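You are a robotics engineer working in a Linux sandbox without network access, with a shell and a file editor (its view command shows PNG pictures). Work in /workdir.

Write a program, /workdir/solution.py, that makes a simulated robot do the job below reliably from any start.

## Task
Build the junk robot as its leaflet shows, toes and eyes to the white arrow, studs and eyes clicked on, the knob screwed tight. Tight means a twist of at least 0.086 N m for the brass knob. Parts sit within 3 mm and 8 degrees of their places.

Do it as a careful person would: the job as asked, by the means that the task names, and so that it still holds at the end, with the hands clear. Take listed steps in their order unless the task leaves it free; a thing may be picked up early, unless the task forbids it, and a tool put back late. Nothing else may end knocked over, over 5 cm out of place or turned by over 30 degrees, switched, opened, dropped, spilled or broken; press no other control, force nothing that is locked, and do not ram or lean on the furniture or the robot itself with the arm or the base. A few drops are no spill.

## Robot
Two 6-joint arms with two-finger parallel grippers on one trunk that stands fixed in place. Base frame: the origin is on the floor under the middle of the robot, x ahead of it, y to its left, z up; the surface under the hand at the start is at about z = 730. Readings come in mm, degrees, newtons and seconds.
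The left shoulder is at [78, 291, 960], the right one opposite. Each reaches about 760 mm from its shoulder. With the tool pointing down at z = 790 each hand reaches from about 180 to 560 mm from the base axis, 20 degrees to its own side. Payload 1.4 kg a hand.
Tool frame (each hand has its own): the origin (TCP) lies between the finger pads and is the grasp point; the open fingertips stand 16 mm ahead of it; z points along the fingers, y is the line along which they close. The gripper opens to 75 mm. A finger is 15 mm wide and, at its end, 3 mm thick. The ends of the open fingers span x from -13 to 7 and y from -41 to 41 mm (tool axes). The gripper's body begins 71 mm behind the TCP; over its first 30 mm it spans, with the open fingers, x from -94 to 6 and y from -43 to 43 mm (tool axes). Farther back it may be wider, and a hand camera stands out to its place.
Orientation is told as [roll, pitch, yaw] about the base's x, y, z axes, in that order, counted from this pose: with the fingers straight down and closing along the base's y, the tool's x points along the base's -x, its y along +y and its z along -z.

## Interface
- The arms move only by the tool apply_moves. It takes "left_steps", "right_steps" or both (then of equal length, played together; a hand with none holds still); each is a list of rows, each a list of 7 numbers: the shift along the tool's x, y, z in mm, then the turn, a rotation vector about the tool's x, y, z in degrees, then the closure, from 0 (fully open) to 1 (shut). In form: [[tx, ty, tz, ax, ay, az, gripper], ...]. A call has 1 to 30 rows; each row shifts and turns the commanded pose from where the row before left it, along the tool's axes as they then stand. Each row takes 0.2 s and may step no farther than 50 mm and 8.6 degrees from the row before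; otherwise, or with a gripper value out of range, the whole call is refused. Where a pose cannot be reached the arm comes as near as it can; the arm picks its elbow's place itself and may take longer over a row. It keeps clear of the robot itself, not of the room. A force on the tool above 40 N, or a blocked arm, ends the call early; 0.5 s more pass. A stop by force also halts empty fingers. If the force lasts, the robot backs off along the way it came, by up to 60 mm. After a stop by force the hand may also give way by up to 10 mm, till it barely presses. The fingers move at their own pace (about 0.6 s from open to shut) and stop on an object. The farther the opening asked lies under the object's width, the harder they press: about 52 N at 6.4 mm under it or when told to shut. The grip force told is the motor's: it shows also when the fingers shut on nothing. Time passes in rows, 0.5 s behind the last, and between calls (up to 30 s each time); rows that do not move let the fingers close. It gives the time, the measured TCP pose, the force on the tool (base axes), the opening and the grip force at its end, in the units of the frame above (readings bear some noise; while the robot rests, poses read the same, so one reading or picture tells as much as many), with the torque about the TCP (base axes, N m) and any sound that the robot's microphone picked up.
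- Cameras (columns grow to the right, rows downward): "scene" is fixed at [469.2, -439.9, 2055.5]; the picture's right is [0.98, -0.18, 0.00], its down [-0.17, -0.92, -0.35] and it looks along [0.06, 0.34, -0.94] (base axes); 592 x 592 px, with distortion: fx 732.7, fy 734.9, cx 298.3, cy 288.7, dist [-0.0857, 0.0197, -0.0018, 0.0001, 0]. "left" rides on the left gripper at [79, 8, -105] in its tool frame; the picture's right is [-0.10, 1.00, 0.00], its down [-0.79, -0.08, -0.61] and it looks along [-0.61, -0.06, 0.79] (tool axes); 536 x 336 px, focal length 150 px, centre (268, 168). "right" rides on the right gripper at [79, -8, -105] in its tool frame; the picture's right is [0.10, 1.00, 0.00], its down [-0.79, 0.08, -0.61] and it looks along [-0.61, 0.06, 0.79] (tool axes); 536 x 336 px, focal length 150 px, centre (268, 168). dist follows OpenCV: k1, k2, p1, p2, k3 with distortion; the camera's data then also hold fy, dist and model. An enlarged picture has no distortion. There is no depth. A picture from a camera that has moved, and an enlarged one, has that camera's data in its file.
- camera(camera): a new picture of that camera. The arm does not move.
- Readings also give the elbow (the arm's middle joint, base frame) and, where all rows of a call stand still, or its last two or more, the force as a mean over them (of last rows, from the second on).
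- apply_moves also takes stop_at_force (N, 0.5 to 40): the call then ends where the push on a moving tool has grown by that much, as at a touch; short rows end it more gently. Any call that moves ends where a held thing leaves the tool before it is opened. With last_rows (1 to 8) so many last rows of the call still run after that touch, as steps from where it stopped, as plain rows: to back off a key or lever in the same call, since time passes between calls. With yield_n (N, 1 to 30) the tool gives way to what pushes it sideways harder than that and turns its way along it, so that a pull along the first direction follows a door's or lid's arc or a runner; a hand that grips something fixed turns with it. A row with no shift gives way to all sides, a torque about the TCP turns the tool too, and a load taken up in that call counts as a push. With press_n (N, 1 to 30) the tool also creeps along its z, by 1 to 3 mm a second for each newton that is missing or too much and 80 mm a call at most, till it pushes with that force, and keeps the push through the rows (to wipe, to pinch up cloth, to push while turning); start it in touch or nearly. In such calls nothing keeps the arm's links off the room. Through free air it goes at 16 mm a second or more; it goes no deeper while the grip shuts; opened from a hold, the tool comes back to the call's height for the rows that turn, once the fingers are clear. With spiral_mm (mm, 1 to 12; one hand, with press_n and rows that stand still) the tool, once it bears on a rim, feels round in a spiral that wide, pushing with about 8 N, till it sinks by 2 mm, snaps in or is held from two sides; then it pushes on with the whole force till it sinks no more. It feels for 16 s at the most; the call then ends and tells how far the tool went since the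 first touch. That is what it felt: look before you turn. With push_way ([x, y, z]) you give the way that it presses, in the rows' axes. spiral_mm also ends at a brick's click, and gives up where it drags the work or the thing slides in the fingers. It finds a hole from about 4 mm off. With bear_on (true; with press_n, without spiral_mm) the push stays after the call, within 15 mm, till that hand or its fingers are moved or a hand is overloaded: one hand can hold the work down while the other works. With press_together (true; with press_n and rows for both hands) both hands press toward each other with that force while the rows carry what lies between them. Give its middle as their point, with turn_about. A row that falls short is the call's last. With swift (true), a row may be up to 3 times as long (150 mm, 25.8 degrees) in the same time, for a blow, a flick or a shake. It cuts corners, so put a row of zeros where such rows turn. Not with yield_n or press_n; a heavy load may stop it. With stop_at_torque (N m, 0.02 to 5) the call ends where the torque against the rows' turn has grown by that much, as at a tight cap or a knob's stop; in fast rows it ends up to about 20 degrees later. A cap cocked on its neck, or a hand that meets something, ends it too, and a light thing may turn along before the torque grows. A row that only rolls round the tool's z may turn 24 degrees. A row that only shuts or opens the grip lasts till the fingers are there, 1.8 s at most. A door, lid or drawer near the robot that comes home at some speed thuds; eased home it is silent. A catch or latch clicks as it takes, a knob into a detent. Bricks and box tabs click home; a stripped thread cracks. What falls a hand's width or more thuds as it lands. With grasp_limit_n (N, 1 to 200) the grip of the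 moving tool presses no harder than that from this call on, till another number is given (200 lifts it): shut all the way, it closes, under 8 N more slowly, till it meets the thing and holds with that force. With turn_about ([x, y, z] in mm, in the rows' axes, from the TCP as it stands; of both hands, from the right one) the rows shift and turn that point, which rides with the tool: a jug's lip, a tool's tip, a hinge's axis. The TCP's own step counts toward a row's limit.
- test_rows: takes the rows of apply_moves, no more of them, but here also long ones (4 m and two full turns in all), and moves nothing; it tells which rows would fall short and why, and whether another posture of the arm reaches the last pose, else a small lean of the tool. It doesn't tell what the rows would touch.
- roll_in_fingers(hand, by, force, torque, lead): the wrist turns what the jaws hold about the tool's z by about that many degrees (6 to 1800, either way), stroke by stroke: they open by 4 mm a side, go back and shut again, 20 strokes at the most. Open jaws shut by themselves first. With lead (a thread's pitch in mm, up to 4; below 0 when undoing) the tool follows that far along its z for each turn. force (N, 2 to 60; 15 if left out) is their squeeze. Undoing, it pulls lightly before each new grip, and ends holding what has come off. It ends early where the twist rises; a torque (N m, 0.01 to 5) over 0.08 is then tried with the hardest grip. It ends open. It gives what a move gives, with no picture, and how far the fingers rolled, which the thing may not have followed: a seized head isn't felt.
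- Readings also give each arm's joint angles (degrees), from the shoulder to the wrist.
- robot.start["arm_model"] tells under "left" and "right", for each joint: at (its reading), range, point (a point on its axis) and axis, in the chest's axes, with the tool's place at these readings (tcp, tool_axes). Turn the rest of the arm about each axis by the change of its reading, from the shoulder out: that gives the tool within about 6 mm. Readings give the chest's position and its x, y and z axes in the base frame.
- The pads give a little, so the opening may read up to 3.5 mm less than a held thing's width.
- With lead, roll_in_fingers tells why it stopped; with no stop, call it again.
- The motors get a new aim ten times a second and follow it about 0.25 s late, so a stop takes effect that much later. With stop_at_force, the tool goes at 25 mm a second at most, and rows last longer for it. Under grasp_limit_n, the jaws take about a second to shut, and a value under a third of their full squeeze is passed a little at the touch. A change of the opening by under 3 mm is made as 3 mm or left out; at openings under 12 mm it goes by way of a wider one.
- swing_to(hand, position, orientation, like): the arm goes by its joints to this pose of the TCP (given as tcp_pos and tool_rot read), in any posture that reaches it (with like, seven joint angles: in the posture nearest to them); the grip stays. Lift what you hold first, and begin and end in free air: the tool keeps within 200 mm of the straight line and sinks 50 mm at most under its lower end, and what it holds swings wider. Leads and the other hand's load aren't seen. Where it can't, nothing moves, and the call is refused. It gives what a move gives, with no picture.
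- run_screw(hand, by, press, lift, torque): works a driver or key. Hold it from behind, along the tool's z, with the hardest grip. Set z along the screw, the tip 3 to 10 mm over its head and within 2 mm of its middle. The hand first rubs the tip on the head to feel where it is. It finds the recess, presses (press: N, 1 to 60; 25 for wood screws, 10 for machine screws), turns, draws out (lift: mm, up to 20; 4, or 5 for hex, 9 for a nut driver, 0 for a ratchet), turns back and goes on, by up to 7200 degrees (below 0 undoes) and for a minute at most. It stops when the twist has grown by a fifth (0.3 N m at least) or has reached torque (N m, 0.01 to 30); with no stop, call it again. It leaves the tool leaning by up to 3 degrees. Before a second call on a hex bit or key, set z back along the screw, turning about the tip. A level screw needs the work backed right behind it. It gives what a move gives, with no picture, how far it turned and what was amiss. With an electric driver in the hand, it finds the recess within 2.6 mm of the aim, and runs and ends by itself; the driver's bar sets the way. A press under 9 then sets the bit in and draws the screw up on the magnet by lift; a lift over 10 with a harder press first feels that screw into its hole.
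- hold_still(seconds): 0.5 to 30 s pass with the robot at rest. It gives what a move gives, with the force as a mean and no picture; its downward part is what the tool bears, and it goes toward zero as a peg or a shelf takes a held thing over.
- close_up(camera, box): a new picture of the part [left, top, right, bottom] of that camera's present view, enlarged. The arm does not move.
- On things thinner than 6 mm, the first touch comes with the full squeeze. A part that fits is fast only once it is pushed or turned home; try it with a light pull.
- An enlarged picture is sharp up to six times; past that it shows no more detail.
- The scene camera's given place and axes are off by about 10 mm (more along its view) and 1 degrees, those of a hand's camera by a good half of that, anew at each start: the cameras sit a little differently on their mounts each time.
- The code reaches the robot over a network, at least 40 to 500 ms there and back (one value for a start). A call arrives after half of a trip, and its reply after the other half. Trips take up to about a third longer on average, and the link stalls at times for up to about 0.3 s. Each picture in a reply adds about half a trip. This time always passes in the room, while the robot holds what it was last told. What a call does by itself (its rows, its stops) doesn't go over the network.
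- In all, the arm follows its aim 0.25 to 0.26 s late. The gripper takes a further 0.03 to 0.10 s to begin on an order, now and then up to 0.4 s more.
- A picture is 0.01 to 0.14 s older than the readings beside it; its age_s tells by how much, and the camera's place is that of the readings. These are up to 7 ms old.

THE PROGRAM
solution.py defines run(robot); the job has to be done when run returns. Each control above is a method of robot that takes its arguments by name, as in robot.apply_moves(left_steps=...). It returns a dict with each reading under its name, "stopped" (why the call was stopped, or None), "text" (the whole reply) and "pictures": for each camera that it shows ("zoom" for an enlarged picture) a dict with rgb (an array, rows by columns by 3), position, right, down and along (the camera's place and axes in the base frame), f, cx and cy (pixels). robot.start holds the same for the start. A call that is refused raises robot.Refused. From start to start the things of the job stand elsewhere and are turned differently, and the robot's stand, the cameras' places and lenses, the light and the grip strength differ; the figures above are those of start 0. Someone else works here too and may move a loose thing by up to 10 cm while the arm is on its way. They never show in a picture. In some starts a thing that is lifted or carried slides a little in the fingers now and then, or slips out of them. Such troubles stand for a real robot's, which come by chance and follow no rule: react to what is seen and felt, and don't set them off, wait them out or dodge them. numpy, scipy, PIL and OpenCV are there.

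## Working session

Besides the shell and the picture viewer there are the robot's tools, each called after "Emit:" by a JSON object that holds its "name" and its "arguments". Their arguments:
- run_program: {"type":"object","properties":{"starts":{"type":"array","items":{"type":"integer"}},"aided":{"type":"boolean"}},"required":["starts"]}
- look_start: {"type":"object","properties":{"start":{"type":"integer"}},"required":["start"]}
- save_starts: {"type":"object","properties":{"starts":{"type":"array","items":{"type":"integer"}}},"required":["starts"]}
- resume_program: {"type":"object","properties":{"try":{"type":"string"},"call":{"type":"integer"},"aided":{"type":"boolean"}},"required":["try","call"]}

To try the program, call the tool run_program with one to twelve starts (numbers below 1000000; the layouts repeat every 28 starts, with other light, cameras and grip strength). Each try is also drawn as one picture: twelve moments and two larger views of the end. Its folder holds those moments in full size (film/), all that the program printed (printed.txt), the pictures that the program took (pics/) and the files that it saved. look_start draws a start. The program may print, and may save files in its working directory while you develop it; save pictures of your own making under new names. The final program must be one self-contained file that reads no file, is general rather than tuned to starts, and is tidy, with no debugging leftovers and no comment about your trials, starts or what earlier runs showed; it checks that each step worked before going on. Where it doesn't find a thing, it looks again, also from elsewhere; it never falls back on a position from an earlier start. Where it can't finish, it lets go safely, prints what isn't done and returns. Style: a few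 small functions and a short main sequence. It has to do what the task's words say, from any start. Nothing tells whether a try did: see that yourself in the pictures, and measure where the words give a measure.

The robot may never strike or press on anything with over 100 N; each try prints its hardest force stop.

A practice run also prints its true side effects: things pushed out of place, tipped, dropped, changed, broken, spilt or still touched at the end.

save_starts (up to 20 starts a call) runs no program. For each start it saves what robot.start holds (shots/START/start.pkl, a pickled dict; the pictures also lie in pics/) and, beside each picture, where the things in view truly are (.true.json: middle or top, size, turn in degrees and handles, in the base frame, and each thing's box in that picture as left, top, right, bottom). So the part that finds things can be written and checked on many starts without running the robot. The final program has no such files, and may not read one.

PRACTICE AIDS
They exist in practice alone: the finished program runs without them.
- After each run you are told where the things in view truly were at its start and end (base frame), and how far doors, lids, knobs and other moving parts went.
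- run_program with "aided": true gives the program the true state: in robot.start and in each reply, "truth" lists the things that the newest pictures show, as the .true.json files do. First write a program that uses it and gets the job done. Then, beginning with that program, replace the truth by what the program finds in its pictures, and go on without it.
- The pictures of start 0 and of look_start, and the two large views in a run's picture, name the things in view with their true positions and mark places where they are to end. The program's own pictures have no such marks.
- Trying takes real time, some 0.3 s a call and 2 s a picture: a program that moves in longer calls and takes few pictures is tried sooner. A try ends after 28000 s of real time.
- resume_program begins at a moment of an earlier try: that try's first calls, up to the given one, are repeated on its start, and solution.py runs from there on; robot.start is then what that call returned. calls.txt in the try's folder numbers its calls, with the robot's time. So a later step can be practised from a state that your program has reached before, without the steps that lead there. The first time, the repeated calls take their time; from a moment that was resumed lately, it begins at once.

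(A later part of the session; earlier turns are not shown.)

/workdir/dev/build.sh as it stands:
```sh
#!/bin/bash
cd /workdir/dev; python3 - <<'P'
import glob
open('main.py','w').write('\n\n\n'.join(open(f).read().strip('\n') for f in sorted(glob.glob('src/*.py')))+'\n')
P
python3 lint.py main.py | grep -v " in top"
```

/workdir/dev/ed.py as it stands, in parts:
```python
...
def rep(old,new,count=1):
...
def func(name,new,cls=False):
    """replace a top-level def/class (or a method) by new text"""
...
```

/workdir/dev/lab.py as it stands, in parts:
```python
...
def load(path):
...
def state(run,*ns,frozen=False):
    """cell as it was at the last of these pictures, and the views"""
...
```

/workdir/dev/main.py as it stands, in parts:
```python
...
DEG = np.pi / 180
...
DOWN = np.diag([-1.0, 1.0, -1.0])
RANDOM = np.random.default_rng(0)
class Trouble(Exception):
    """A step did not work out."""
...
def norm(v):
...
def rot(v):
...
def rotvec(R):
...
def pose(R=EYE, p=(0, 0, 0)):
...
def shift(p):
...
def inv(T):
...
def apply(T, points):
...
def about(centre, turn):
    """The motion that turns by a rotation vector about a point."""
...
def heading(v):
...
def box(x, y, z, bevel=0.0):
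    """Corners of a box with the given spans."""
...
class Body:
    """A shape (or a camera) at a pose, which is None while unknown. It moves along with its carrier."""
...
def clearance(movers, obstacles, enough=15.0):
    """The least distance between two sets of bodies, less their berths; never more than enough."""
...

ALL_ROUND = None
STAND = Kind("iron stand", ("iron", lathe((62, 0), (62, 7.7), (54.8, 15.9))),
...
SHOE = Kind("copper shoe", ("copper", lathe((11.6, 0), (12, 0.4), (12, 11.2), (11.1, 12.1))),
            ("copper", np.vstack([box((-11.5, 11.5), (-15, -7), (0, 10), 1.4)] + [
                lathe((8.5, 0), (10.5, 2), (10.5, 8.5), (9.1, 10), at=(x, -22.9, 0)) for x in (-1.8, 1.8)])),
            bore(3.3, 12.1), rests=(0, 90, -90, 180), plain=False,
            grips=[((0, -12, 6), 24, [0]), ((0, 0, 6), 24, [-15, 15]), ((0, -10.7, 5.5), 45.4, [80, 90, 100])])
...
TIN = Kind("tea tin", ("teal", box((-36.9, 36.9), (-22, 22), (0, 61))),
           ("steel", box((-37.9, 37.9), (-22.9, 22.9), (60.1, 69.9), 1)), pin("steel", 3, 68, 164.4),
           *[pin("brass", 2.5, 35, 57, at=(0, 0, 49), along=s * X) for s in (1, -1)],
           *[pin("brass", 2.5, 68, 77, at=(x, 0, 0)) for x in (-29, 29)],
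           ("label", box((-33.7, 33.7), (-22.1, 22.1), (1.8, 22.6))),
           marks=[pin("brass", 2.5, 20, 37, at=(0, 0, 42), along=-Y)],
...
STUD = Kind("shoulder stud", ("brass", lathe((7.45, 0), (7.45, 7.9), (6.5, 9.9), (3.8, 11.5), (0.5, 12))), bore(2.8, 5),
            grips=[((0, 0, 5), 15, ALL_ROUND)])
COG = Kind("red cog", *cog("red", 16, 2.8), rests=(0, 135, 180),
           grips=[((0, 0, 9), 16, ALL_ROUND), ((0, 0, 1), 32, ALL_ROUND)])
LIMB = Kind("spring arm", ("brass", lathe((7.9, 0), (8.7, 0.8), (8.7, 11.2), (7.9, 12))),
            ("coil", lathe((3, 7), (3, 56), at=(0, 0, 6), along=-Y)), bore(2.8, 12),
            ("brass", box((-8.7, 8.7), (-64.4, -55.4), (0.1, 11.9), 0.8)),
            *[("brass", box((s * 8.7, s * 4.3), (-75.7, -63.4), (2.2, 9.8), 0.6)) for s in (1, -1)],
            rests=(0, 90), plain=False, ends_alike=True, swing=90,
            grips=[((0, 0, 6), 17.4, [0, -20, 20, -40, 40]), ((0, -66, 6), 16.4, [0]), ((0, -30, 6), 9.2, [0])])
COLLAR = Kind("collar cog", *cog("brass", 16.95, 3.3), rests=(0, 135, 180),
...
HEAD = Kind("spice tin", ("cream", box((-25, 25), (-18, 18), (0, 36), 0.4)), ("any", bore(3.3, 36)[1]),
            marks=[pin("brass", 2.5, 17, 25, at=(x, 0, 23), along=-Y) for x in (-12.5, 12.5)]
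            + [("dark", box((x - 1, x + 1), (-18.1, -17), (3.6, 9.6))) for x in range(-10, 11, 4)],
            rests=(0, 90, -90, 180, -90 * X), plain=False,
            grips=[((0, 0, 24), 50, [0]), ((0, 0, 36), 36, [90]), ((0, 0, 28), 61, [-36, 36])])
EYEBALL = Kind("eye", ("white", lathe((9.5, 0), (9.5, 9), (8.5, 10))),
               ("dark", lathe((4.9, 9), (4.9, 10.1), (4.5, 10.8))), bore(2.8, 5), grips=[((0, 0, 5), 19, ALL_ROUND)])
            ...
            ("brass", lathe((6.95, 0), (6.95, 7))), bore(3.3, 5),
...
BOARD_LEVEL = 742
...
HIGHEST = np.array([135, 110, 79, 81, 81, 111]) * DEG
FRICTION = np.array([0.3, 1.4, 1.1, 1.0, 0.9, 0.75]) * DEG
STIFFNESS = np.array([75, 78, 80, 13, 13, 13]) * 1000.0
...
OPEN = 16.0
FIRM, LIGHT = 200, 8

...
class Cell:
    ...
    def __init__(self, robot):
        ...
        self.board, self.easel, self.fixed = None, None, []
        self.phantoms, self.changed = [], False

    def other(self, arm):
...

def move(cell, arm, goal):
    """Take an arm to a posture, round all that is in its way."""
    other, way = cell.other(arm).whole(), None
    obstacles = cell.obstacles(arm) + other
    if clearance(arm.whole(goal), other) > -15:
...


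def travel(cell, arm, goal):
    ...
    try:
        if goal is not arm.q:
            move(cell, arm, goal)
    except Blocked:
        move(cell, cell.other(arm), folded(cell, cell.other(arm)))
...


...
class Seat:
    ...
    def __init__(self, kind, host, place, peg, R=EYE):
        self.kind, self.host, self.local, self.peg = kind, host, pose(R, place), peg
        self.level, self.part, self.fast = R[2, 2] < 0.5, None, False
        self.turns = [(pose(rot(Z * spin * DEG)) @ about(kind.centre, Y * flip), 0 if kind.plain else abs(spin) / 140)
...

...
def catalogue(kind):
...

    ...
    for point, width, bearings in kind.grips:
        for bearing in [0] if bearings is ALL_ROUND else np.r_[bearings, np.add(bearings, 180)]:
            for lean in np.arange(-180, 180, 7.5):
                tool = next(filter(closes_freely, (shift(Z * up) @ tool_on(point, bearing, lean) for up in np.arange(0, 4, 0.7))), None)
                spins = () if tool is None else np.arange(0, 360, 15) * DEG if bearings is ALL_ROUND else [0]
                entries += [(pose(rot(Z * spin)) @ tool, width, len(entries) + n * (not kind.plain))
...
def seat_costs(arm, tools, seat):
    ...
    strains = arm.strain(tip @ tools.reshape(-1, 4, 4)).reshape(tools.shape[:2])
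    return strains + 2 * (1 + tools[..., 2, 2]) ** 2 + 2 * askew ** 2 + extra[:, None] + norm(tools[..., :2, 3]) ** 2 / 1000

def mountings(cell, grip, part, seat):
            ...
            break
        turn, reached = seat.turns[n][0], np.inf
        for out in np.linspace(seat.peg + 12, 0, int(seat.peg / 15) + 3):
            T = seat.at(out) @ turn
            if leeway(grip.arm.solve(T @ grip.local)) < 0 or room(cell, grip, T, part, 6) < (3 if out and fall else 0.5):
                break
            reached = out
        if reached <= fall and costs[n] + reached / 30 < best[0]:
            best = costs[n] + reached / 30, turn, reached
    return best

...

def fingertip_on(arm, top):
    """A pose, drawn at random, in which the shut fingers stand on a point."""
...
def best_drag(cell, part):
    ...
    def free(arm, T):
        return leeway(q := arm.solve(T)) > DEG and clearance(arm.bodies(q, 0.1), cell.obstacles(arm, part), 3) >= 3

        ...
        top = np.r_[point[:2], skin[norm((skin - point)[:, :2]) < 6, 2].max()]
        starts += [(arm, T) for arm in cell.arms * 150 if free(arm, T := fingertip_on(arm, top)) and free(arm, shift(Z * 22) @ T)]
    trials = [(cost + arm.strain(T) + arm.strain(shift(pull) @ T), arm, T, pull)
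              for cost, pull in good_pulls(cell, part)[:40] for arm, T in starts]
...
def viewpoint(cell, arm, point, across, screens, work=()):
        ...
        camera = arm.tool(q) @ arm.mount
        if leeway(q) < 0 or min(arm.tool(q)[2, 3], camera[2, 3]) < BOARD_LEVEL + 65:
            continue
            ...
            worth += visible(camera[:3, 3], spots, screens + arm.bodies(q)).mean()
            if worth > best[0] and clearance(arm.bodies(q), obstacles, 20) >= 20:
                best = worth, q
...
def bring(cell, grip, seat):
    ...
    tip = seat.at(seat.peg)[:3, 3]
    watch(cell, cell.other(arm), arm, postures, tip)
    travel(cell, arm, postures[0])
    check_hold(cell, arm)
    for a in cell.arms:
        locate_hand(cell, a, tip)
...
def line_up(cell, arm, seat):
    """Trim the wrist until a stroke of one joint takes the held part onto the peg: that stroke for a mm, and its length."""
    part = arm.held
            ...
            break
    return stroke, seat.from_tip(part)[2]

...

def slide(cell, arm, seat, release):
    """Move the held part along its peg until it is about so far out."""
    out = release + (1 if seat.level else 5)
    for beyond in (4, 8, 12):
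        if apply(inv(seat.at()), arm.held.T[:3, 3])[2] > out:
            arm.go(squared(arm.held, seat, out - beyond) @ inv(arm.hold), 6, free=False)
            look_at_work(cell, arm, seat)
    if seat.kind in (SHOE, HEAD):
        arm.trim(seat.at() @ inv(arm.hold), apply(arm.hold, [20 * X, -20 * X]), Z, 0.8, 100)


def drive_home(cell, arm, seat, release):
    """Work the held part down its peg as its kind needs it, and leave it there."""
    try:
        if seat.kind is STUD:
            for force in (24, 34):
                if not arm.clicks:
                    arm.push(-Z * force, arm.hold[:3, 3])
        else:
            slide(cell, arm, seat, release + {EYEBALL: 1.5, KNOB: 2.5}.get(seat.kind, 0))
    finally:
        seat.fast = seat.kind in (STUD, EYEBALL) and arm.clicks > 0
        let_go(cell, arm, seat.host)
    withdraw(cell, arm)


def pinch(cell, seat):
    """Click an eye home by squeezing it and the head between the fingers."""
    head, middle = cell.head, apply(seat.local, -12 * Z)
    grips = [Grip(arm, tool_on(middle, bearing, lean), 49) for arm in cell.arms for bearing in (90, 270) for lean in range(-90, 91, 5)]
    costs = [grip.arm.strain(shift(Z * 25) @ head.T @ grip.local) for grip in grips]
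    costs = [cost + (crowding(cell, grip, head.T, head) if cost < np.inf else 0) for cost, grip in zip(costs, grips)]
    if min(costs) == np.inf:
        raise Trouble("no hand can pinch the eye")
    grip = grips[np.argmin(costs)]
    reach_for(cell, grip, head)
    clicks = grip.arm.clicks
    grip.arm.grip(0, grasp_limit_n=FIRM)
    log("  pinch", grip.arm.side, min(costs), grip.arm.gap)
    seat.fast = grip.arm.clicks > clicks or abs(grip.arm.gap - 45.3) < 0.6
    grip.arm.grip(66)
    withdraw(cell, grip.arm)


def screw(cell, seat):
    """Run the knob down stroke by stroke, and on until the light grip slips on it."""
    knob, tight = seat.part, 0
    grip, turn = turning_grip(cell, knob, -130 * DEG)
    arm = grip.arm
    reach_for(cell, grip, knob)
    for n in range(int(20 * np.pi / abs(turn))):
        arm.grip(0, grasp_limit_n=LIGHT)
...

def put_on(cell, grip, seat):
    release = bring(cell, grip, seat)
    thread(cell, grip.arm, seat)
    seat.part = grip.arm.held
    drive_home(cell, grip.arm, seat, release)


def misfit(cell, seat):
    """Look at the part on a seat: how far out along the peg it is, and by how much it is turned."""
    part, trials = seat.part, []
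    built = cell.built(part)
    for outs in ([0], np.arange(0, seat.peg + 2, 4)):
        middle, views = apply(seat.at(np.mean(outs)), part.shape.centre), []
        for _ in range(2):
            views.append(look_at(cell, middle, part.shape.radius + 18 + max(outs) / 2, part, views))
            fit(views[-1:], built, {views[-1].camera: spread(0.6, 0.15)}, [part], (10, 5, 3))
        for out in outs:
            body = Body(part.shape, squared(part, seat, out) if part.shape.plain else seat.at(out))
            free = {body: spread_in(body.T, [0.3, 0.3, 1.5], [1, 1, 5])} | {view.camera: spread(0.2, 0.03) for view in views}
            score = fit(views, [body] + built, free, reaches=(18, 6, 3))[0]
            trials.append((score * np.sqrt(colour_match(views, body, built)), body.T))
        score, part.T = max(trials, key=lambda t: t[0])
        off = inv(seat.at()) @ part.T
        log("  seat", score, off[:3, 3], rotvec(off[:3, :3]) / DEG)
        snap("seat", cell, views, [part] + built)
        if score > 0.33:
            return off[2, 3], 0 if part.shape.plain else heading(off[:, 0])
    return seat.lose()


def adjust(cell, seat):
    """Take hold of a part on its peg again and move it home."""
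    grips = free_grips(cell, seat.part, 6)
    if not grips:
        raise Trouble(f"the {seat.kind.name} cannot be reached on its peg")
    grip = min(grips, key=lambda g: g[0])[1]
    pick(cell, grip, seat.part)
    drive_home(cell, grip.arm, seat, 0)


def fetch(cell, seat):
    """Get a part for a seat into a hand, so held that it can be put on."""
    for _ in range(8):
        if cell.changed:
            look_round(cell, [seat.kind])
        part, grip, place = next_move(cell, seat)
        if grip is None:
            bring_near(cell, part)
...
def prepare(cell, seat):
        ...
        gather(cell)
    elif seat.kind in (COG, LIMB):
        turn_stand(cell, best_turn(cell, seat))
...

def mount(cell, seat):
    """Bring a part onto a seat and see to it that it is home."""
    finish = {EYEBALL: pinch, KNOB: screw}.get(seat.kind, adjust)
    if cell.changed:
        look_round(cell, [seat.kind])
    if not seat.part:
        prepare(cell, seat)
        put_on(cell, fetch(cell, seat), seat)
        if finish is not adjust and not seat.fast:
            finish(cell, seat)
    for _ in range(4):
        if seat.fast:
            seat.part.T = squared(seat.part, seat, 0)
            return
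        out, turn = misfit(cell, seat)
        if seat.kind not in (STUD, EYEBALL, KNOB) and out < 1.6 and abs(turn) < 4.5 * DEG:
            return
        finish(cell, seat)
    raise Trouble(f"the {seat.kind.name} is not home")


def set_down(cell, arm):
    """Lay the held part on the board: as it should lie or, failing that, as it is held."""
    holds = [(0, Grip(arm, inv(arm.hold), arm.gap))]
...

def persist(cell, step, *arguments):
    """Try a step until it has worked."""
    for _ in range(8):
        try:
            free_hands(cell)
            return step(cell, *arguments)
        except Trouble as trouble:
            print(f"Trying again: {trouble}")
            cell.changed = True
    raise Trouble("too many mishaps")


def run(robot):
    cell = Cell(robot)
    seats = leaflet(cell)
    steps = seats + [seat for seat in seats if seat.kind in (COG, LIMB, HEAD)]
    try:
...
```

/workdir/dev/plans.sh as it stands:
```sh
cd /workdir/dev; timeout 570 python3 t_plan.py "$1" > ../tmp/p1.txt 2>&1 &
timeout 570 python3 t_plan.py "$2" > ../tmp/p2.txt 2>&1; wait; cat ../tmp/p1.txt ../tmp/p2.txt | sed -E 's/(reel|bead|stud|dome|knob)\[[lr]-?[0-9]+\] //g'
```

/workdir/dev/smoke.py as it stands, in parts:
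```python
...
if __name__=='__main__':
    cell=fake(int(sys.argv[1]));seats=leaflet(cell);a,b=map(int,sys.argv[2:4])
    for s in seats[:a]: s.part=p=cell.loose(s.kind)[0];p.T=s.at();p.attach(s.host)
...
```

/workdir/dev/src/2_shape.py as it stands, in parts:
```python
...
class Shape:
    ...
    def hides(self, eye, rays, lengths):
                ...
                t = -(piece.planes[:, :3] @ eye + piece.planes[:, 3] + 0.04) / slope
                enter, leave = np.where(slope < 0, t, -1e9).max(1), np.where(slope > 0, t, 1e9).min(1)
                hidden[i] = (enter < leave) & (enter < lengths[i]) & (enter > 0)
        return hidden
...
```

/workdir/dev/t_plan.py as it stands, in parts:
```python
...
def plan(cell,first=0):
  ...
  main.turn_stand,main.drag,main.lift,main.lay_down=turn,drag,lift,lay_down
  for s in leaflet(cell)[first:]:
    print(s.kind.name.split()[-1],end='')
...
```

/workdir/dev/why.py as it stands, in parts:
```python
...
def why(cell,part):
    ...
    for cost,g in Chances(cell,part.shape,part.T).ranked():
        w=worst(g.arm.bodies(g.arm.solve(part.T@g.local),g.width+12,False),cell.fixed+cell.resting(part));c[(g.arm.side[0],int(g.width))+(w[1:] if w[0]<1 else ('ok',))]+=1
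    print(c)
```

```bash
cd /workdir/dev; cat > t_.py <<'EOF'
import re
for seats in ((7,8),(14,15),(18,)):
  for s in (0,1,2,3,4,5,8,9):
    i=None;o=[]
    for l in open(f'/workdir/runs/029_start{s}/log.txt'):
        if m:=re.search(r'==== seat (\d+)',l): i=int(m[1])
        if i in seats:
            if ' mounting ' in l: o.append('|')
            if (m:=re.match(r'#(\d+) +work (\[.*?\]) \[(.*?)\]',l)):
                x,y,z=map(float,m[3].split())
                if z<3: o.append('%.1f(%.1f)'%(z,(x*x+y*y)**.5))
    if o: print(seats,s,' '.join(o[:12]))
EOF
python3 t_.py; grep -h " stroke \| stop " ../runs/029_start0/log.txt | head -32 | cut -c1-150 | tr '\n' ';'
```

```text
(7, 8) 0 | -5.2(0.7) | 0.7(2.0) 2.8(3.2) -1.9(0.6)
(7, 8) 1 | -0.6(1.6) 0.4(1.2) 0.5(1.3) -0.7(1.5) -0.8(1.4) | -0.3(1.6) -1.4(0.9) -1.4(0.8) -1.4(0.9) -1.5(0.9)
(7, 8) 2 | -1.8(0.9) | | | 2.0(2.3) -5.5(0.3)
(7, 8) 3 | -1.7(0.8) | -4.6(0.4)
(7, 8) 5 | -4.0(0.3)
(7, 8) 8 | -0.7(1.5) -1.1(0.9) -1.1(1.1) -0.9(1.1) -0.7(1.2) -1.1(0.4) -1.1(0.4) | | -0.4(0.6) -0.3(2.4)
(7, 8) 9 | -4.7(0.1) | 0.4(0.8) 0.7(2.8) 0.1(2.9) 1.0(2.7) 0.9(2.6) | -2.7(10.1) 0.7(2.7) -0.1(1.7)
(14, 15) 0 | -1.9(0.3) -5.3(0.2) | -2.4(1.0) -5.2(0.7)
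(14, 15) 1 | -1.5(0.4) -1.5(0.7) -2.8(1.1) -4.5(1.6)
(14, 15) 2 | -1.1(0.2) -5.2(0.4) | -2.9(0.6) -2.2(1.2) -2.4(6.9) -11.0(10.7)
(14, 15) 3 | -2.4(0.1) -3.0(1.4) -5.8(0.1) | -4.0(0.5) -5.7(0.4)
(14, 15) 4 | | | | -4.6(1.4)
(14, 15) 5 | -2.0(1.2) -5.1(1.3)
(14, 15) 8 | -4.9(1.1) | -1.2(0.8) -1.5(1.0) -5.3(0.5)
(18,) 0 | | -4.3(0.7)
(18,) 2 | -4.1(0.7)
(18,) 3 | -2.8(0.4) -3.7(0.8)
(18,) 5 | -3.4(2.2) 1.5(0.4) 1.4(1.7) 1.5(0.2) 1.5(0.3) 1.4(0.4) 1.4(0.4) | -3.2(2.2) 2.2(1.3) -3.2(1.9)
(18,) 8 | -3.1(0.2)
#1535   stroke 0 -122.22 5.9;#1541   stroke 1 -122.51 5.56;#1547   stroke 2 -122.21 5.21;#1554   stroke 3 -121.96 4.93;#1560   stroke 4 -122.27 4.62;#1570   stroke 5 -123.11 4.21;#1577   stroke 6 -121.99 3.79;#1583   stroke 7 -121.99 3.62;#1592   stroke 8 -122.49 3.2;#1601   stroke 9 -122.31 2.77;#1607   stroke 10 -122.01 2.43;#1614   stroke 11 -121.84 2.15;#1620   stroke 12 -122.16 1.73;#1626   stroke 13 -122.15 1.46;#1632   stroke 14 -121.86 1.1;#1638   stroke 15 -121.85 0.79;#1644   stroke 16 -121.96 0.34;#1650   stroke 17 -121.83 0.23;#1656   stroke 18 -122.31 0.21;#1662   stroke 19 -122.05 0.21;
```

```bash
cd /workdir/dev; cat > t_.py <<'EOF'
from lab import *
import re
def moves(run):
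    f=open(f'/workdir/runs/{run}/moves.pkl','rb');o={}
    try:
        while 1: m=pickle.load(f);o[m['n']]=m
    except EOFError: return o
for s in (0,2,3,8):
    run=f'029_start{s}';M=moves(run);i=None;prev=None;seen=set()
    for l in open(f'/workdir/runs/{run}/log.txt'):
        if m:=re.search(r'==== seat (\d+)',l): i=int(m[1])
        if i in (2,9,10,12,14,15) and (m:=re.match(r'#(\d+) +work (\[.*?\]) \[(.*?)\]',l)):
            n=int(m[1]);z=float(m[3].split()[2])
            if prev and prev[1]>5 and z<1 and n-prev[0]==3 and i not in seen:
                seen.add(i);mv=M[n-2];want=mv['goal'][0]-mv['q0'];got=mv['q1']-mv['q0'];j=abs(want).argmax()
                sp=''
                if i>13:
                    c0,_=state(run,n);c1,_=state(run,min(int(k[:-4]) for k in os.listdir(f'/workdir/runs/{run}/st') if int(k[:-4])>n));sp='spin %.1f -> %.1f'%(heading(c0.head.local[:,0])/DEG,heading(c1.head.local[:,0])/DEG)
                print(s,i,'j%d'%(j+1),'want %.1f mm got %.1f by reading; seen %.1f'%(prev[1]+8,(prev[1]+8)*got[j]/want[j],prev[1]-z),'lead',(mv['lead'][:,j]/DEG).round(2),sp)
            prev=n,z
EOF
python3 t_.py
```

```text
0 2 j2 want 22.8 mm got 19.9 by reading; seen 18.7 lead [-1.04  1.39] 
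0 9 j1 want 19.9 mm got 19.8 by reading; seen 19.1 lead [-0.4   0.53] 
0 10 j1 want 20.0 mm got 20.7 by reading; seen 20.9 lead [-0.37  0.64] 
0 12 j2 want 20.2 mm got 18.9 by reading; seen 18.8 lead [-1.67  1.1 ] 
0 14 j1 want 21.1 mm got 19.4 by reading; seen 15.0 lead [-0.41  0.51] spin -0.2 -> -1.3
0 15 j1 want 17.4 mm got 16.9 by reading; seen 11.8 lead [-0.35  0.47] spin -1.7 -> -1.1
2 2 j2 want 20.9 mm got 19.6 by reading; seen 19.4 lead [-1.43  1.44] 
2 9 j1 want 23.8 mm got 20.9 by reading; seen 18.0 lead [-0.03  0.66] 
2 10 j1 want 21.7 mm got 20.8 by reading; seen 18.7 lead [-0.66  0.11] 
2 12 j2 want 18.8 mm got 17.6 by reading; seen 18.2 lead [-1.36  1.89] 
2 14 j1 want 20.4 mm got 17.3 by reading; seen 13.5 lead [-0.03  0.66] spin 0.1 -> 0.2
2 15 j1 want 17.7 mm got 15.9 by reading; seen 12.6 lead [-0.19  0.66] spin -2.8 -> -6.6
3 2 j2 want 19.6 mm got 18.2 by reading; seen 17.1 lead [-1.17  1.4 ] 
3 9 j1 want 20.5 mm got 17.0 by reading; seen 13.8 lead [-0.42  0.66] 
3 10 j1 want 19.5 mm got 17.4 by reading; seen 14.7 lead [-0.46  0.61] 
3 12 j2 want 16.9 mm got 15.6 by reading; seen 12.9 lead [-1.61  1.27] 
3 14 j1 want 25.5 mm got 22.9 by reading; seen 19.8 lead [-0.15  0.54] spin -0.6 -> -1.4
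3 15 j1 want 19.8 mm got 18.0 by reading; seen 15.8 lead [-0.32  0.66] spin -3.7 -> -6.9
8 2 j2 want 19.7 mm got 19.8 by reading; seen 18.3 lead [-1.35  1.39] 
8 9 j1 want 18.4 mm got 13.5 by reading; seen 10.7 lead [-0.03  0.66] 
8 10 j1 want 28.5 mm got 21.4 by reading; seen 20.7 lead [-0.66  0.42] 
8 12 j2 want 21.1 mm got 22.5 by reading; seen 22.2 lead [-2.01  0.97] 
8 14 j1 want 17.6 mm got 18.3 by reading; seen 14.5 lead [-0.51  0.66] spin -0.7 -> 0.4
8 15 j1 want 21.5 mm got 18.5 by reading; seen 14.7 lead [-0.15  0.57] spin 13.7 -> 14.6
```

```bash
cd /workdir/dev
cat > e_.py <<'EOF'
from ed import *
rep('FRICTION = np.array([0.3, ','FRICTION = np.array([0.45, ')
func('thread','''
def on_peg(seat, at):
    return at[2] < (-2 if seat.kind is KNOB else -3.5) and norm(at[:2]) < 3.5 - at[2] / 15


def thread(cell, arm, seat):
    """Start the held part onto its peg."""
    for _ in range(4):
        stroke, at = line_up(cell, arm, seat), seat.from_tip(arm.held)
        for extra in (0, 0.5, 2):
            arm.glide([arm.q + stroke * (at[2] + min(seat.peg - 1.5, 8) + extra)], 4, False)
            before, at = at, look_at_work(cell, arm, seat)
            if on_peg(seat, at):
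                return
            if norm(at[:2]) > 1.3 + abs(at[2]) / 5 or at[2] > before[2] - 1:
                break
        arm.glide([arm.q - stroke * (14 - at[2])], 6, False)
    raise Trouble(f"the {seat.kind.name} does not go onto its peg")
''')
rep('return stroke, seat.from_tip(part)[2]','return stroke')
rep('onto the peg: that stroke for a mm, and its length."""','onto the peg. Returns that stroke for a mm."""')
func('slide','''
def slide(cell, arm, seat, release):
    """Move the held part along its peg until it is about so far out."""
    wanted = release + {EYEBALL: 2.8, KNOB: 8}.get(seat.kind, 1 if seat.level else 5)
    for most, beyond in ((20, 3), (99, 4), (15, 7), (15, 10)):
        at = seat.from_tip(arm.held)
        out = seat.peg + at[2]
        if out > wanted and on_peg(seat, at):
            if seat.kind is EYEBALL:
                arm.glide([arm.q + arm.stroke(arm.q, arm.hold[:3, 3], -seat.at()[:3, 2])[0] * (out - 1.5)], 4, False)
            else:
                arm.go(squared(arm.held, seat, max(wanted - beyond, out - most)) @ inv(arm.hold), 6, free=False)
            look_at_work(cell, arm, seat)
    if seat.kind in (SHOE, HEAD):
        arm.trim(seat.at() @ inv(arm.hold), apply(arm.hold, [20 * X, -20 * X]), Z, 0.8, 100)
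''')
func('drive_home','''
def drive_home(cell, arm, seat, release):
    """Work the held part down its peg as its kind needs it."""
    with suppress(Trouble):
        if seat.kind is not STUD:
            return slide(cell, arm, seat, release)
        for force in (24, 34):
            if not arm.clicks:
                arm.push(-Z * force, arm.hold[:3, 3])


def leave(cell, arm, seat):
    """Let go of the held part on its peg."""
    seat.part, seat.fast = arm.held, seat.kind in (STUD, EYEBALL) and arm.clicks > 0
    out = np.clip(seat.peg + seat.from_tip(arm.held)[2], 0, seat.peg if seat.level or seat.kind is KNOB else 1.5)
    let_go(cell, arm, seat.host)
    withdraw(cell, arm)
    seat.part.T = squared(seat.part, seat, out) if seat.kind.plain else seat.at(out)


def press(cell, seat):
    """Click a stud home under the fingertips."""
    def cost(arm, T):
        poses = shift(Z * 22) @ T, T
        return arm.strain(np.array(poses)).mean() + (1 + T[2, 2]) + max(4 * np.exp(-tip_room(cell, arm, P, stud) / 3) for P in poses)

    stud = seat.part
    trials = [(arm, fingertip_on(arm, apply(stud.T, 12 * Z), RANDOM.uniform(0, 60))) for arm in cell.arms * 150]
    arm, T = min(trials, key=lambda t: cost(*t))
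    if cost(arm, T) > 4:
        raise Trouble("no hand can press the stud")
    T, arm.clicks = hover(cell, arm, stud, T), 0
    arm.go(shift(-2 * Z) @ T, 5, free=False)
    for force in (24, 31, 36):
        if not arm.clicks:
            arm.push(-Z * force, Z * 16)
    seat.fast, seat.pressed = arm.clicks > 0, True
    log("  pressed", arm.clicks, apply(inv(stud.T), apply(arm.T, Z * 16)))
    snap("press", cell, [arm.camera.view(stud.centre, 40)], [stud])
    arm.go(shift(Z * 22) @ T, 8)
''')
rep('''    clicks = grip.arm.clicks
    grip.arm.grip(0, grasp_limit_n=FIRM)
''','''    grip.arm.clicks = 0
    grip.arm.grip(0, grasp_limit_n=FIRM)
''')
rep('seat.fast = grip.arm.clicks > clicks or abs(grip.arm.gap - 45.3) < 0.6','seat.fast, seat.pressed = grip.arm.clicks > 0, abs(grip.arm.gap - 45.4) < 0.7')
rep('self.level, self.part, self.fast = R[2, 2] < 0.5, None, False','self.level, self.part, self.fast, self.pressed = R[2, 2] < 0.5, None, False, False')
func('screw','''
def twirl(grip, knob, turn, squeeze, pace, limit):
    """Give the knob one stroke. Returns whether the twist reached the limit."""
    arm, reached = grip.arm, False
    arm.trim(knob.T @ grip.local, [Z * 12], Z, 2, 2.5)
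    arm.grip(0, grasp_limit_n=squeeze)
    try:
        arm.circle(knob.T[:3, 3], turn, pace, -1.3 * turn, stop_at_torque=limit)
    except Trouble as trouble:
        log("  stop", squeeze, trouble)
        if "torque" not in str(trouble):
            raise
        reached = True
    arm.grip(grip.width + 16)
    done = heading((inv(knob.T) @ arm.T @ inv(grip.local))[:, 0])
    log("  stroke", squeeze, done / DEG)
    arm.glide([arm.solve(knob.T @ pose(rot(Z * t)) @ grip.local) for t in np.linspace(done, 0, 6)[1:]], 38)
    return reached


def screw(cell, seat):
    """Run the knob down in a light grip until it sinks no more, then tighten it in short firm strokes."""
    knob, outs, stops = seat.part, [np.inf] * 3, 0
    grip, turn = turning_grip(cell, knob, -130 * DEG)
    reach_for(cell, grip, knob)
    while len(outs) < 6 or outs[-1] < outs[-3] + turn / 20:
        reached = twirl(grip, knob, turn, 8, 32, 0.1)
        measure(cell, grip.arm, knob, 1.0)
        outs.append(seat.peg + seat.from_tip(knob)[2])
        log("  out", outs[-1])
        if reached and outs[-1] < 2:
            break
    for squeeze in range(18, 42, 2):
        if stops < 2 and outs[-1] < 3:
            stops += twirl(grip, knob, max(turn, -45 * DEG), squeeze, 10, TIGHT)
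            measure(cell, grip.arm, knob, 1.0)
    seat.fast = stops == 2
    withdraw(cell, grip.arm)
''')
rep('FIRM, LIGHT = 200, 8','FIRM = 200\nTIGHT = 0.13')
func('put_on','''
def put_on(cell, grip, seat):
    """Take the held part onto its peg and leave it there."""
    arm, release = grip.arm, bring(cell, grip, seat)
    thread(cell, arm, seat)
    drive_home(cell, arm, seat, release)
    at = seat.from_tip(arm.held)
    if not arm.clicks and not on_peg(seat, at * [0.6, 0.6, 2]):
        arm.go(shift(seat.at()[:3, 2] * (14 - at[2])) @ arm.T, 6, free=False)
        raise Trouble(f"the {seat.kind.name} has come off its peg")
    leave(cell, arm, seat)
''')
rep('''    watch(cell, cell.other(arm), arm, postures, tip)
    travel(cell, arm, postures[0])
    check_hold(cell, arm)
''','''    travel(cell, cell.other(arm), watching(cell, arm, postures, tip))
    travel(cell, arm, postures[0])
    move(cell, cell.other(arm), watching(cell, arm, postures, tip))
    check_hold(cell, arm)
''')
func('watch','''
def watching(cell, worker, postures, point):
    """The posture in which the other arm's camera sees, from another side, a point that an arm works at."""
    own = point - (worker.tool(postures[0]) @ worker.mount)[:3, 3]
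    work, screens = [b for q in postures for b in worker.whole(q)], cell.resting() + worker.bodies(postures[0], laden=False)
    q = viewpoint(cell, cell.other(worker), point, own, screens, work)[1]
    if q is None:
        raise Trouble("no place from which to watch")
    return q
''')
rep('''        if goal is not arm.q:
            move(cell, arm, goal)
    except''','''        move(cell, arm, goal)
    except''')
rep('''    other, way = cell.other(arm).whole(), None
''','''    if goal is arm.q:
        return
    other, way = cell.other(arm).whole(), None
''')
rep('clearance(arm.bodies(q), obstacles, 20) >= 20:','clearance(arm.bodies(q), obstacles, 20) >= (20 if n else 13):')
rep('if leeway(q) < 0 or min(arm.tool(q)[2, 3], camera[2, 3]) < BOARD_LEVEL + 65:','if n and leeway(q) < 0 or min(arm.tool(q)[2, 3], camera[2, 3]) < BOARD_LEVEL + (65 if n else 55):')
func('misfit','''
def misfit(cell, seat):
    """Look at the part on a seat: how far out along the peg it is, and by how much it is turned."""
    def attempt(start):
        body.T = seat.at(start[0]) @ pose(rot(Z * start[1] * DEG))
        free = {body: spread_in(body.T, [0.3, 0.3, 1.5], [1, 1, 6])} | {view.camera: spread(0.2, 0.03) for view in views}
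        return fit(views, [body] + built, free, reaches=(18, 6, 3))[0] * np.sqrt(colour_match(views, body, built))

    part, body, built = seat.part, Body(seat.kind, None), cell.built(seat.part)
    spins = [0] if seat.kind.plain or seat.kind is TIN else [0, -15, 15, -35, 35]
    for outs in [[0]] + [np.arange(0, seat.peg + 2, 4)] * 2:
        middle, views = apply(seat.at(np.mean(outs)), part.shape.centre), []
        for _ in range(2):
            views.append(look_at(cell, middle, part.shape.radius + 18 + max(outs) / 2, part, views))
        for view in views:
            keep_best([view.camera], lambda doubt: fit([view], built, {view.camera: doubt * spread(0.6, 0.15)}, [part],
                                                       (10 * doubt, 6, 3)).sum() - doubt / 50, (1, 3))
        starts = [(out, spin) for out in outs for spin in spins]
        score = keep_best([body] + [view.camera for view in views], attempt, starts, 0.55)
        off = inv(seat.at()) @ body.T
        log("  seat", score, off[:3, 3], rotvec(off[:3, :3]) / DEG)
        snap("seat", cell, views, [body] + built)
        if score > 0.33:
            part.T = seat.at(off[2, 3] * (seat.level or off[2, 3] > HOME)) @ pose(rot(Z * heading(off[:, 0]) * (part is not cell.tin)))
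            return off[2, 3], 0 if part.shape.plain else heading(off[:, 0])
    search_for(cell, seat)
    raise Trouble(f"the {seat.kind.name} does not show on its peg")


def search_for(cell, seat):
    """Free a seat if its part is found to lie elsewhere."""
    part, local, known = seat.part, seat.part.local, len(cell.loose(seat.kind))
    part.carrier = part.local = None
    try:
        look_round(cell, [seat.kind])
    finally:
        if part.T is not None and len(cell.loose(seat.kind)) > known:
            seat.part, seat.pressed = None, False
        else:
            part.carrier, part.local = seat.host, local
''')
rep('TIGHT = 0.13','TIGHT = 0.13\nHOME = 1.8')
rep('''    drive_home(cell, grip.arm, seat, 0)
''','''    drive_home(cell, grip.arm, seat, 0)
    leave(cell, grip.arm, seat)
''')
func('mount','''
def mount(cell, seat):
    """Bring a part onto a seat and see to it that it is home."""
    finish = {STUD: press, EYEBALL: pinch, KNOB: screw}.get(seat.kind, adjust)
    if cell.changed:
        look_round(cell, [seat.kind])
    if not seat.part:
        prepare(cell, seat)
        put_on(cell, fetch(cell, seat), seat)
        if finish is not adjust and not seat.fast:
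            finish(cell, seat)
    for _ in range(4):
        if seat.fast:
            seat.part.T = squared(seat.part, seat, 0)
            return
        out, turn = misfit(cell, seat)
        if out < HOME and abs(turn) < 4.5 * DEG if finish is adjust else seat.pressed and out < 0.7:
            return
        finish(cell, seat)
        if seat.kind is HEAD:
            cell.seats[-1].fast = False
    raise Trouble(f"the {seat.kind.name} is not home")
''')
rep('elif seat.kind in (COG, LIMB):','elif seat.kind in (STUD, COG, LIMB):')
# fingertip work
func('drag','''
def hover(cell, arm, part, T):
    """Bring the shut fingers to just over a pose in which they stand on a part. Returns that pose, newly measured."""
    arm.opening = arm.gap = 1.0
    travel(cell, arm, arm.solve(shift(Z * 22) @ T))
    before = part.T
    locate_hand(cell, arm, part.centre)
    measure(cell, arm, part, 2.0)
    T = shift(apply(part.T @ inv(before), T[:3, 3]) - T[:3, 3]) @ T
    arm.go(shift(Z * 7) @ T, 8)
    if part.carrier:
        with suppress(Trouble):
            measure(cell, arm, part, 1.0)
    arm.trim(shift(Z * 7) @ T, [Z * 16], Z, 1.2, 6)
    return T


def drag(cell, part, arm, start, pull):
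    """Draw a part along under a fingertip, then look where it has got to."""
    log("drag", part.shape.name, arm.side, start[:3, 3], pull, arm.solve(start) / DEG)
    start = shift(Z * -14) @ hover(cell, arm, part, start)
    arm.go(start, 8, free=False)
    arm.glide([arm.solve(shift(step) @ start) for step in np.linspace(0, pull, 6)], 8, False)
    arm.go(shift(Z * 45) @ arm.T, 12)
    part.T = None
    look_round(cell, [part.shape])
''')
func('fingertip_on','''
def fingertip_on(arm, top, lean):
    """A pose, drawn at random, in which the shut fingers stand on a point and lean by so many degrees."""
    corners, (aside, roll) = box((-6.5, 5.5), (-2.5, 2.5), (16,)), RANDOM.uniform(-1, 1, 2)
    R = rot(Z * (heading(top - arm.shoulder) + 0.4 * aside)) @ rot(-Y * lean * DEG) @ DOWN @ rot(Z * 1.5 * roll)
    return pose(R, top - R @ corners[np.argmin(corners @ R[2])])


def tip_room(cell, arm, T, part):
    """The clearance of an arm whose shut fingers are at T, apart from the part that they touch."""
    q = arm.solve(T)
    return clearance(arm.bodies(q, 0.1), cell.obstacles(arm, part), 10) if leeway(q) > DEG else 0
''')
rep('return leeway(q := arm.solve(T)) > DEG and clearance(arm.bodies(q, 0.1), cell.obstacles(arm, part), 3) >= 3','return tip_room(cell, arm, T, part) > 3')
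rep('''        starts += [(arm, T) for arm in cell.arms * 150 if free(arm, T := fingertip_on(arm, top)) and free(arm, shift(Z * 22) @ T)]
''','''        for arm in cell.arms * 150:
            T = fingertip_on(arm, top, np.interp(norm((top - arm.shoulder)[:2]), [400, 740], [0, 64]) + RANDOM.uniform(-10, 10))
            starts += [(arm, T)] * int(free(arm, T) and free(arm, shift(Z * 22) @ T))
''')
# mountings
rep('+ 2 * askew ** 2 +','+ 4 * askew ** 2 +')
rep('''        turn, reached = seat.turns[n][0], np.inf
        for out in np.linspace(seat.peg + 12, 0, int(seat.peg / 15) + 3):
            T = seat.at(out) @ turn
            if leeway(grip.arm.solve(T @ grip.local)) < 0 or room(cell, grip, T, part, 6) < (3 if out and fall else 0.5):
                break
            reached = out
        if reached <= fall and costs[n] + reached / 30 < best[0]:
            best = costs[n] + reached / 30, turn, reached
''','''        turn, reached, least = seat.turns[n][0], np.inf, np.inf
        for out in [*np.linspace(seat.peg + 12, 6, int(seat.peg / 15) + 2), 0]:
            T = seat.at(out) @ turn
            if leeway(grip.arm.solve(T @ grip.local)) < 0 or (gap := room(cell, grip, T, part, 6)) < (3 if out and fall else 0.5):
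                break
            reached, least = out, min(least, gap) if out else least
        cost = costs[n] + (reached / 30 if fall else 3 * np.exp(-least / 2.5))
        if reached <= fall and cost < best[0]:
            best = cost, turn, reached
''')
# limb grips
rep('((0, -66, 6), 16.4, [0]), ((0, -30, 6), 9.2, [0])])','((0, -62, 6), 17.4, [0]), ((0, -30, 6), 6, [0]),\n                   ((0, -34, 6), 6, ALONG_HOLE), ((0, -60, 6), 11.8, ALONG_HOLE)])')
rep('ALL_ROUND = None','ALL_ROUND, ALONG_HOLE = [0], [0]')
rep('''        for bearing in [0] if bearings is ALL_ROUND else np.r_[bearings, np.add(bearings, 180)]:
            for lean in np.arange(-180, 180, 7.5):
                tool = next(filter(closes_freely, (shift(Z * up) @ tool_on(point, bearing, lean) for up in np.arange(0, 4, 0.7))), None)
''','''        tilt = about(np.array(point), Y * np.pi / 2 * (bearings is ALONG_HOLE))
        for bearing in [0] if bearings is ALL_ROUND else np.r_[bearings, np.add(bearings, 180)]:
            for lean in np.arange(-180, 180, 7.5):
                tools = (tilt @ shift(Z * up) @ tool_on(point, bearing, lean) for up in np.arange(0, 4, 0.7))
                tool = next(filter(closes_freely, tools), None)
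''')
# job
rep('''        self.phantoms, self.changed = [], False
''','''        self.seats, self.phantoms, self.changed, self.patience = leaflet(self), [], False, 30
''')
func('persist','''
def persist(cell, step, *arguments):
    """Try a step until it has worked, shunning the postures in which it failed."""
    for arm in cell.arms:
        arm.mishaps = []
    for _ in range(np.clip(cell.patience, 2, 8)):
        try:
            free_hands(cell)
            return step(cell, *arguments)
        except Trouble as trouble:
            print(f"Trying again: {trouble}")
            cell.changed, cell.patience = True, cell.patience - 1
            for arm in cell.arms:
                arm.mishaps.append(arm.q)
    raise Trouble("too many mishaps")
''')
func('run','''
def agenda(seats):
    """The seats in order; those whose parts may have shifted meanwhile come up again."""
    head, knob = next(seat for seat in seats if seat.kind is HEAD), seats[-1]
    return seats[:-3] + [head] + seats[-3:] + [head, knob] + [seat for seat in seats if seat.kind in (COG, LIMB)]


def run(robot):
    cell = Cell(robot)
    steps = agenda(cell.seats)
    try:
        get_ready(cell)
        while steps:
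            persist(cell, mount, steps[0])
            steps.pop(0)
        print("The junk robot is built.")
    except Trouble as trouble:
        print(f"Giving up ({trouble}). Not done:", ", ".join(seat.kind.name for seat in cell.seats if seat in steps))
    with suppress(Trouble):
        persist(cell, park)
''')
EOF
python3 e_.py; ./build.sh; grep -h " stop " ../runs/029_start*/log.txt | head -2
python3 - <<'EOF'
import re
s=open('t_plan.py').read().replace('leaflet(cell)[first:]','cell.seats[first:]');open('t_plan.py','w').write(s)
s=open('smoke.py').read().replace('seats=leaflet(cell)','seats=cell.seats');open('smoke.py','w').write(s)
s=open('why.py').read().replace('cell.fixed+cell.resting(part)','cell.obstacles(g.arm,part)');open('why.py','w').write(s)
EOF
./plans.sh "range(0,7)" "range(7,14)"
```

```text
SHADOW hides {'leave'}
#4739   stop 0 stopped in row 28 (left hand): the held thing left the tool; the commanded pose is now the measured one
#4746   stop 0 stopped in row 30 (left hand): the held thing left the tool; the commanded pose is now the measured onebash: ./plans.sh: Permission denied
```

```bash
cd /workdir/dev; grep -h " stop \|Trying again" ../runs/029_start*/log.txt | sed 's/#[0-9]* //; s/[0-9.]\+/N/g' | cut -c1-170 | sort | uniq -c | sort -rn | grep -i "stop" ; grep -c "held thing left" ../runs/029_start*/log.txt; sed -i 's/enter, leave = /enter, out = /; s/(enter < leave)/(enter < out)/' src/2_shape.py; ./build.sh; bash plans.sh "range(0,7)" "range(7,14)"
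```

```text
     32   stop N stopped in row N (left hand): the held thing left the tool; the commanded pose is now the measured one
      8   stop N stopped in row N (right hand): the torque grew by the amount asked; the commanded pose is now the measured one
      7   stop N stopped in row N (left hand): the torque grew by the amount asked; the commanded pose is now the measured one
      4   stop N stopped in row N (right hand): the held thing left the tool; the commanded pose is now the measured one
      1 !! Trying again: stopped in row N (right hand): the force on the tool passed its limit at N N (the readings are from after the stop); the commanded pose is now the measur
      1 !! Trying again: stopped in row N (left hand): the held thing left the tool; the commanded pose is now the measured one
      1 !! Trying again: stopped in row N (left hand): the arm was blocked (arm near the robot's body); the commanded pose is now the measured one
../runs/029_start0/log.txt:0
../runs/029_start1/log.txt:0
../runs/029_start2/log.txt:0
../runs/029_start3/log.txt:0
../runs/029_start4/log.txt:0
../runs/029_start5/log.txt:16
../runs/029_start8/log.txt:20
../runs/029_start9/log.txt:1
start 0: shoe[r30] shoe[l0][r38] tin[tin r53](arm r42)(arm r126)[l-38]1.7 cog[l30] arm[r30] arm<l-20>[r53]2.1 cog<l20>[l38] tin[r53] eye[r38][l30] eye[r45][l30] cpu 28
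start 1: shoe[l23] shoe[l15w45][r30] tin[tin r45][arm r45][l-23] stud[l45]1.7 cog[l23] arm<l10>[r0][r38] arm<l-20>[r45][r38]1.7 cog<l20>[l38] tin[l30w36] eye[l30] eye[l45]1.5 cpu 20
start 2: shoe[l23] shoe[r8][l23] tin[tin r45][arm r45][l23] cog[l23] arm<l20>[r0][r-38] arm<l-30>[r45]2.6 cog<l20>[l38] tin[l30w36] eye[l30] eye[l38]1.7 cpu 23
start 3: shoe[l23] shoe[r45] tin[nob l8][eye l30][tin l38w36](arm r129)[arm r53][l23] cog[l-30] arm<l20>[r45]2.0 arm<l-30>[r38]1.5 cog<l20>[l38] tin[l30w36] eye[l23] eye[l38] cpu 26
start 4: shoe[l45] shoe[l15w45] tin[tin l38][arm l23][nob l45][l23] cog<l20>[r-30]1.9 arm<l30>[l38] arm<r-40>[r45][l30] cog[l38] tin[l30] eye[r45] eye[r45]2.3 cpu 30
start 5: shoe[l23] shoe[l-30]1.5 tin[tin l30w36][l23] cog<l-30>[l30] arm<l10>[r53] arm<l-30>[r45]1.6 cog[r45] tin[r45] eye[l23]1.6 eye[l30]1.9 cpu 24
start 6: shoe[l23] shoe[l38w45] tin[tin l38w61](nob l112)(arm l96)[arm r45](arm l94)(arm r114)[l23] cog<l30>[r45] arm<l-120>[r38]1.7 arm<l-20>[l45]2.0 cog<l80>[l38] tin[l38w61] eye[l38] eye[l45]1.6 cpu 39
start 7: shoe[l30w45] shoe[l0w45][r30] tin[tin r45][l23] cog[l23] arm<l20>[r45]1.7 arm<l-30>[r53]1.8 cog<l20>[l38] tin[l30w36] eye[l30] eye[l38] cpu 23
start 8: shoe[r45] shoe[r0][r30] bead[l-68]1.7 tin[ead l0][tin r45](arm l126)(arm l107)[l23] cog[l23] arm<l10>[r38] arm<l-20>[l23][r30] cog<l20>[l38] tin[r45] eye[l30] eye[l38]1.7 cpu 38
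start 9: shoe[r0][l23] shoe[r-38][r30] tin[tin r53][nob l0][tud l38][arm r45][l23] cog[l23] arm<l-60>[l38] arm<r-20>[l30]1.6 cog[l38] tin[l38w61] eye[r45] eye[r45]2.0 cpu 27
start 10: shoe[r30] shoe[l-45] tin[tin l30w36](arm r128)[l23] cog[l23] arm<l10>[r45] arm<l-20>[r45][r38]1.6 cog<l20>[l38] tin[l30w36] eye[l30] eye[l38] cpu 24
start 11: shoe[r23][l23] shoe[r-45w45][r30] tin[tin l23w36][l-23] cog[l23] arm<l20>[r30][r-38] arm<l-30>[r38][r38]1.6 cog<l20>[l38] tin[l30w36] eye[l30] eye[l-38]2.4 cpu 28
start 12: shoe[l-15w45] shoe[l15w45] tin[tud l0](arm r123)[l23] cog<r-20>[r38] arm<r20>[l53]1.6 arm<r40>[l45]1.8 cog<r-60>[l38] tin[r45][l30] eye[r30] eye[r-30]1.7 cpu 25
start 13: shoe[l23] shoe[l23] tin[tin l23w36][arm l23][arm l38][l23] cog<l20>[l30] arm[r-30]2.2 arm<l-75><l-15>[l30] cog[l38] tin[l23] eye[r38] eye[r38]1.5 cpu 17
```

```bash
cd /workdir/dev; for s in 2 3 5 8; do echo s$s; grep -h " stroke \| stop " ../runs/029_start$s/log.txt | head -44 | sed -E 's/.*stroke ([0-9]+) (-[0-9]+)\.[0-9]* /\2:/; s/.*row ([0-9]+).*(left the|torque).*/<\2 r\1>/' | tr '\n' ' '; echo; done; n=$(grep -h "left the tool" ../runs/029_start8/log.txt | head -1 | sed -E 's/#([0-9]+).*/\1/'); echo $n; python3 mv.py 029_start8 $((n-9)) $((n+3)) | cut -c1-200; ls ../runs/029_start8/ov | awk -v n=$n '{k=substr($0,1,4)+0; if(k>n-14&&k<n+6)print}'
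```

```text
s2
-129:6.03 -129:5.73 -129:5.28 -129:5.07 -129:4.64 -129:4.42 -129:4.05 -129:3.66 -129:3.35 -129:2.8 -129:2.6 -129:2.38 -129:1.88 -129:1.66 -129:1.26 -129:0.97 -129:0.78 -129:0.77 -129:0.85 -129:0.85 -129:0.87 
s3
-129:6.16 -129:5.85 -129:5.45 -129:5.07 -129:4.63 -129:4.41 -129:3.95 -129:3.56 -129:3.19 -129:2.91 -129:2.52 -129:2.15 -129:1.72 -129:1.34 -129:0.94 -129:0.66 -129:0.4 -129:0.48 -129:0.48 -129:0.57 
s5
-130:7.02 -130:6.62 -130:6.33 -129:6.11 -129:5.74 -129:5.39 -129:5.07 -129:4.61 -129:4.37 -129:3.91 -129:3.54 -130:3.18 -129:2.73 -129:2.46 -129:1.99 -130:1.66 -129:1.53 -130:1.59 -129:1.63 -129:1.67 -129:1.69 -130:1.62 -129:1.62 -129:1.61 -130:1.65 -130:1.59 -129:1.64 -129:1.77 <left the r28> -111:1.71 <left the r30> -116:1.76 -129:1.75 -129:1.81 -128:1.76 -129:1.82 -129:1.8 -129:1.83 -129:1.83 -129:1.81 -129:1.81 -129:1.77 -129:1.77 -129:1.78 
s8
-122:7.1 -122:6.94 -122:6.53 -122:6.2 -122:5.98 -122:5.53 -121:5.36 -122:4.93 -122:4.61 -122:4.34 -121:3.74 -122:3.6 -122:3.37 -122:2.89 -122:2.58 -122:2.14 -121:2.03 -121:1.82 -122:1.85 -122:1.86 -122:1.87 -122:1.79 -122:1.83 -122:1.84 -122:1.8 -122:1.82 -122:1.81 -121:1.79 -121:1.86 -122:1.62 -122:1.66 -122:1.6 <left the r30> -121:1.56 -123:1.6 -123:1.57 <torque r4> -2:1.54 -122:1.58 -122:1.57 <torque r4> -2:1.52 <left the r28> -116:1.56 
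4316
4309 l G 32 want [ 18.25   4.23  -6.04   8.57 -70.81 131.25] miss [-0.26 -0.65  0.66 -1.01 -1.03 -0.35] lag [ 0.92  2.21 -2.1   1.66 -0.47  1.84] [ 1.1 -1.2  0.6]
4311 l G 25 want [ -17.72   -3.71    5.5    -8.01   71.38 -131.16] miss [-0.32  0.13 -0.18  0.21  0.02 -0.08] lag [ 0.29  1.43 -1.25  0.44  1.   -0.17] [-2.6  2.6 -1.8]
4318 l G 25 want [ -18.45   -3.81    5.32   -8.66   68.61 -130.9 ] miss [ 0.4   0.22 -0.04 -0.77 -0.23  0.89] lag [-0.43  1.28 -1.31  1.32  1.24 -1.11] [-0.5  2.2 -1. ]
4305_see.jpg
4312_see.jpg
4319_see.jpg
```

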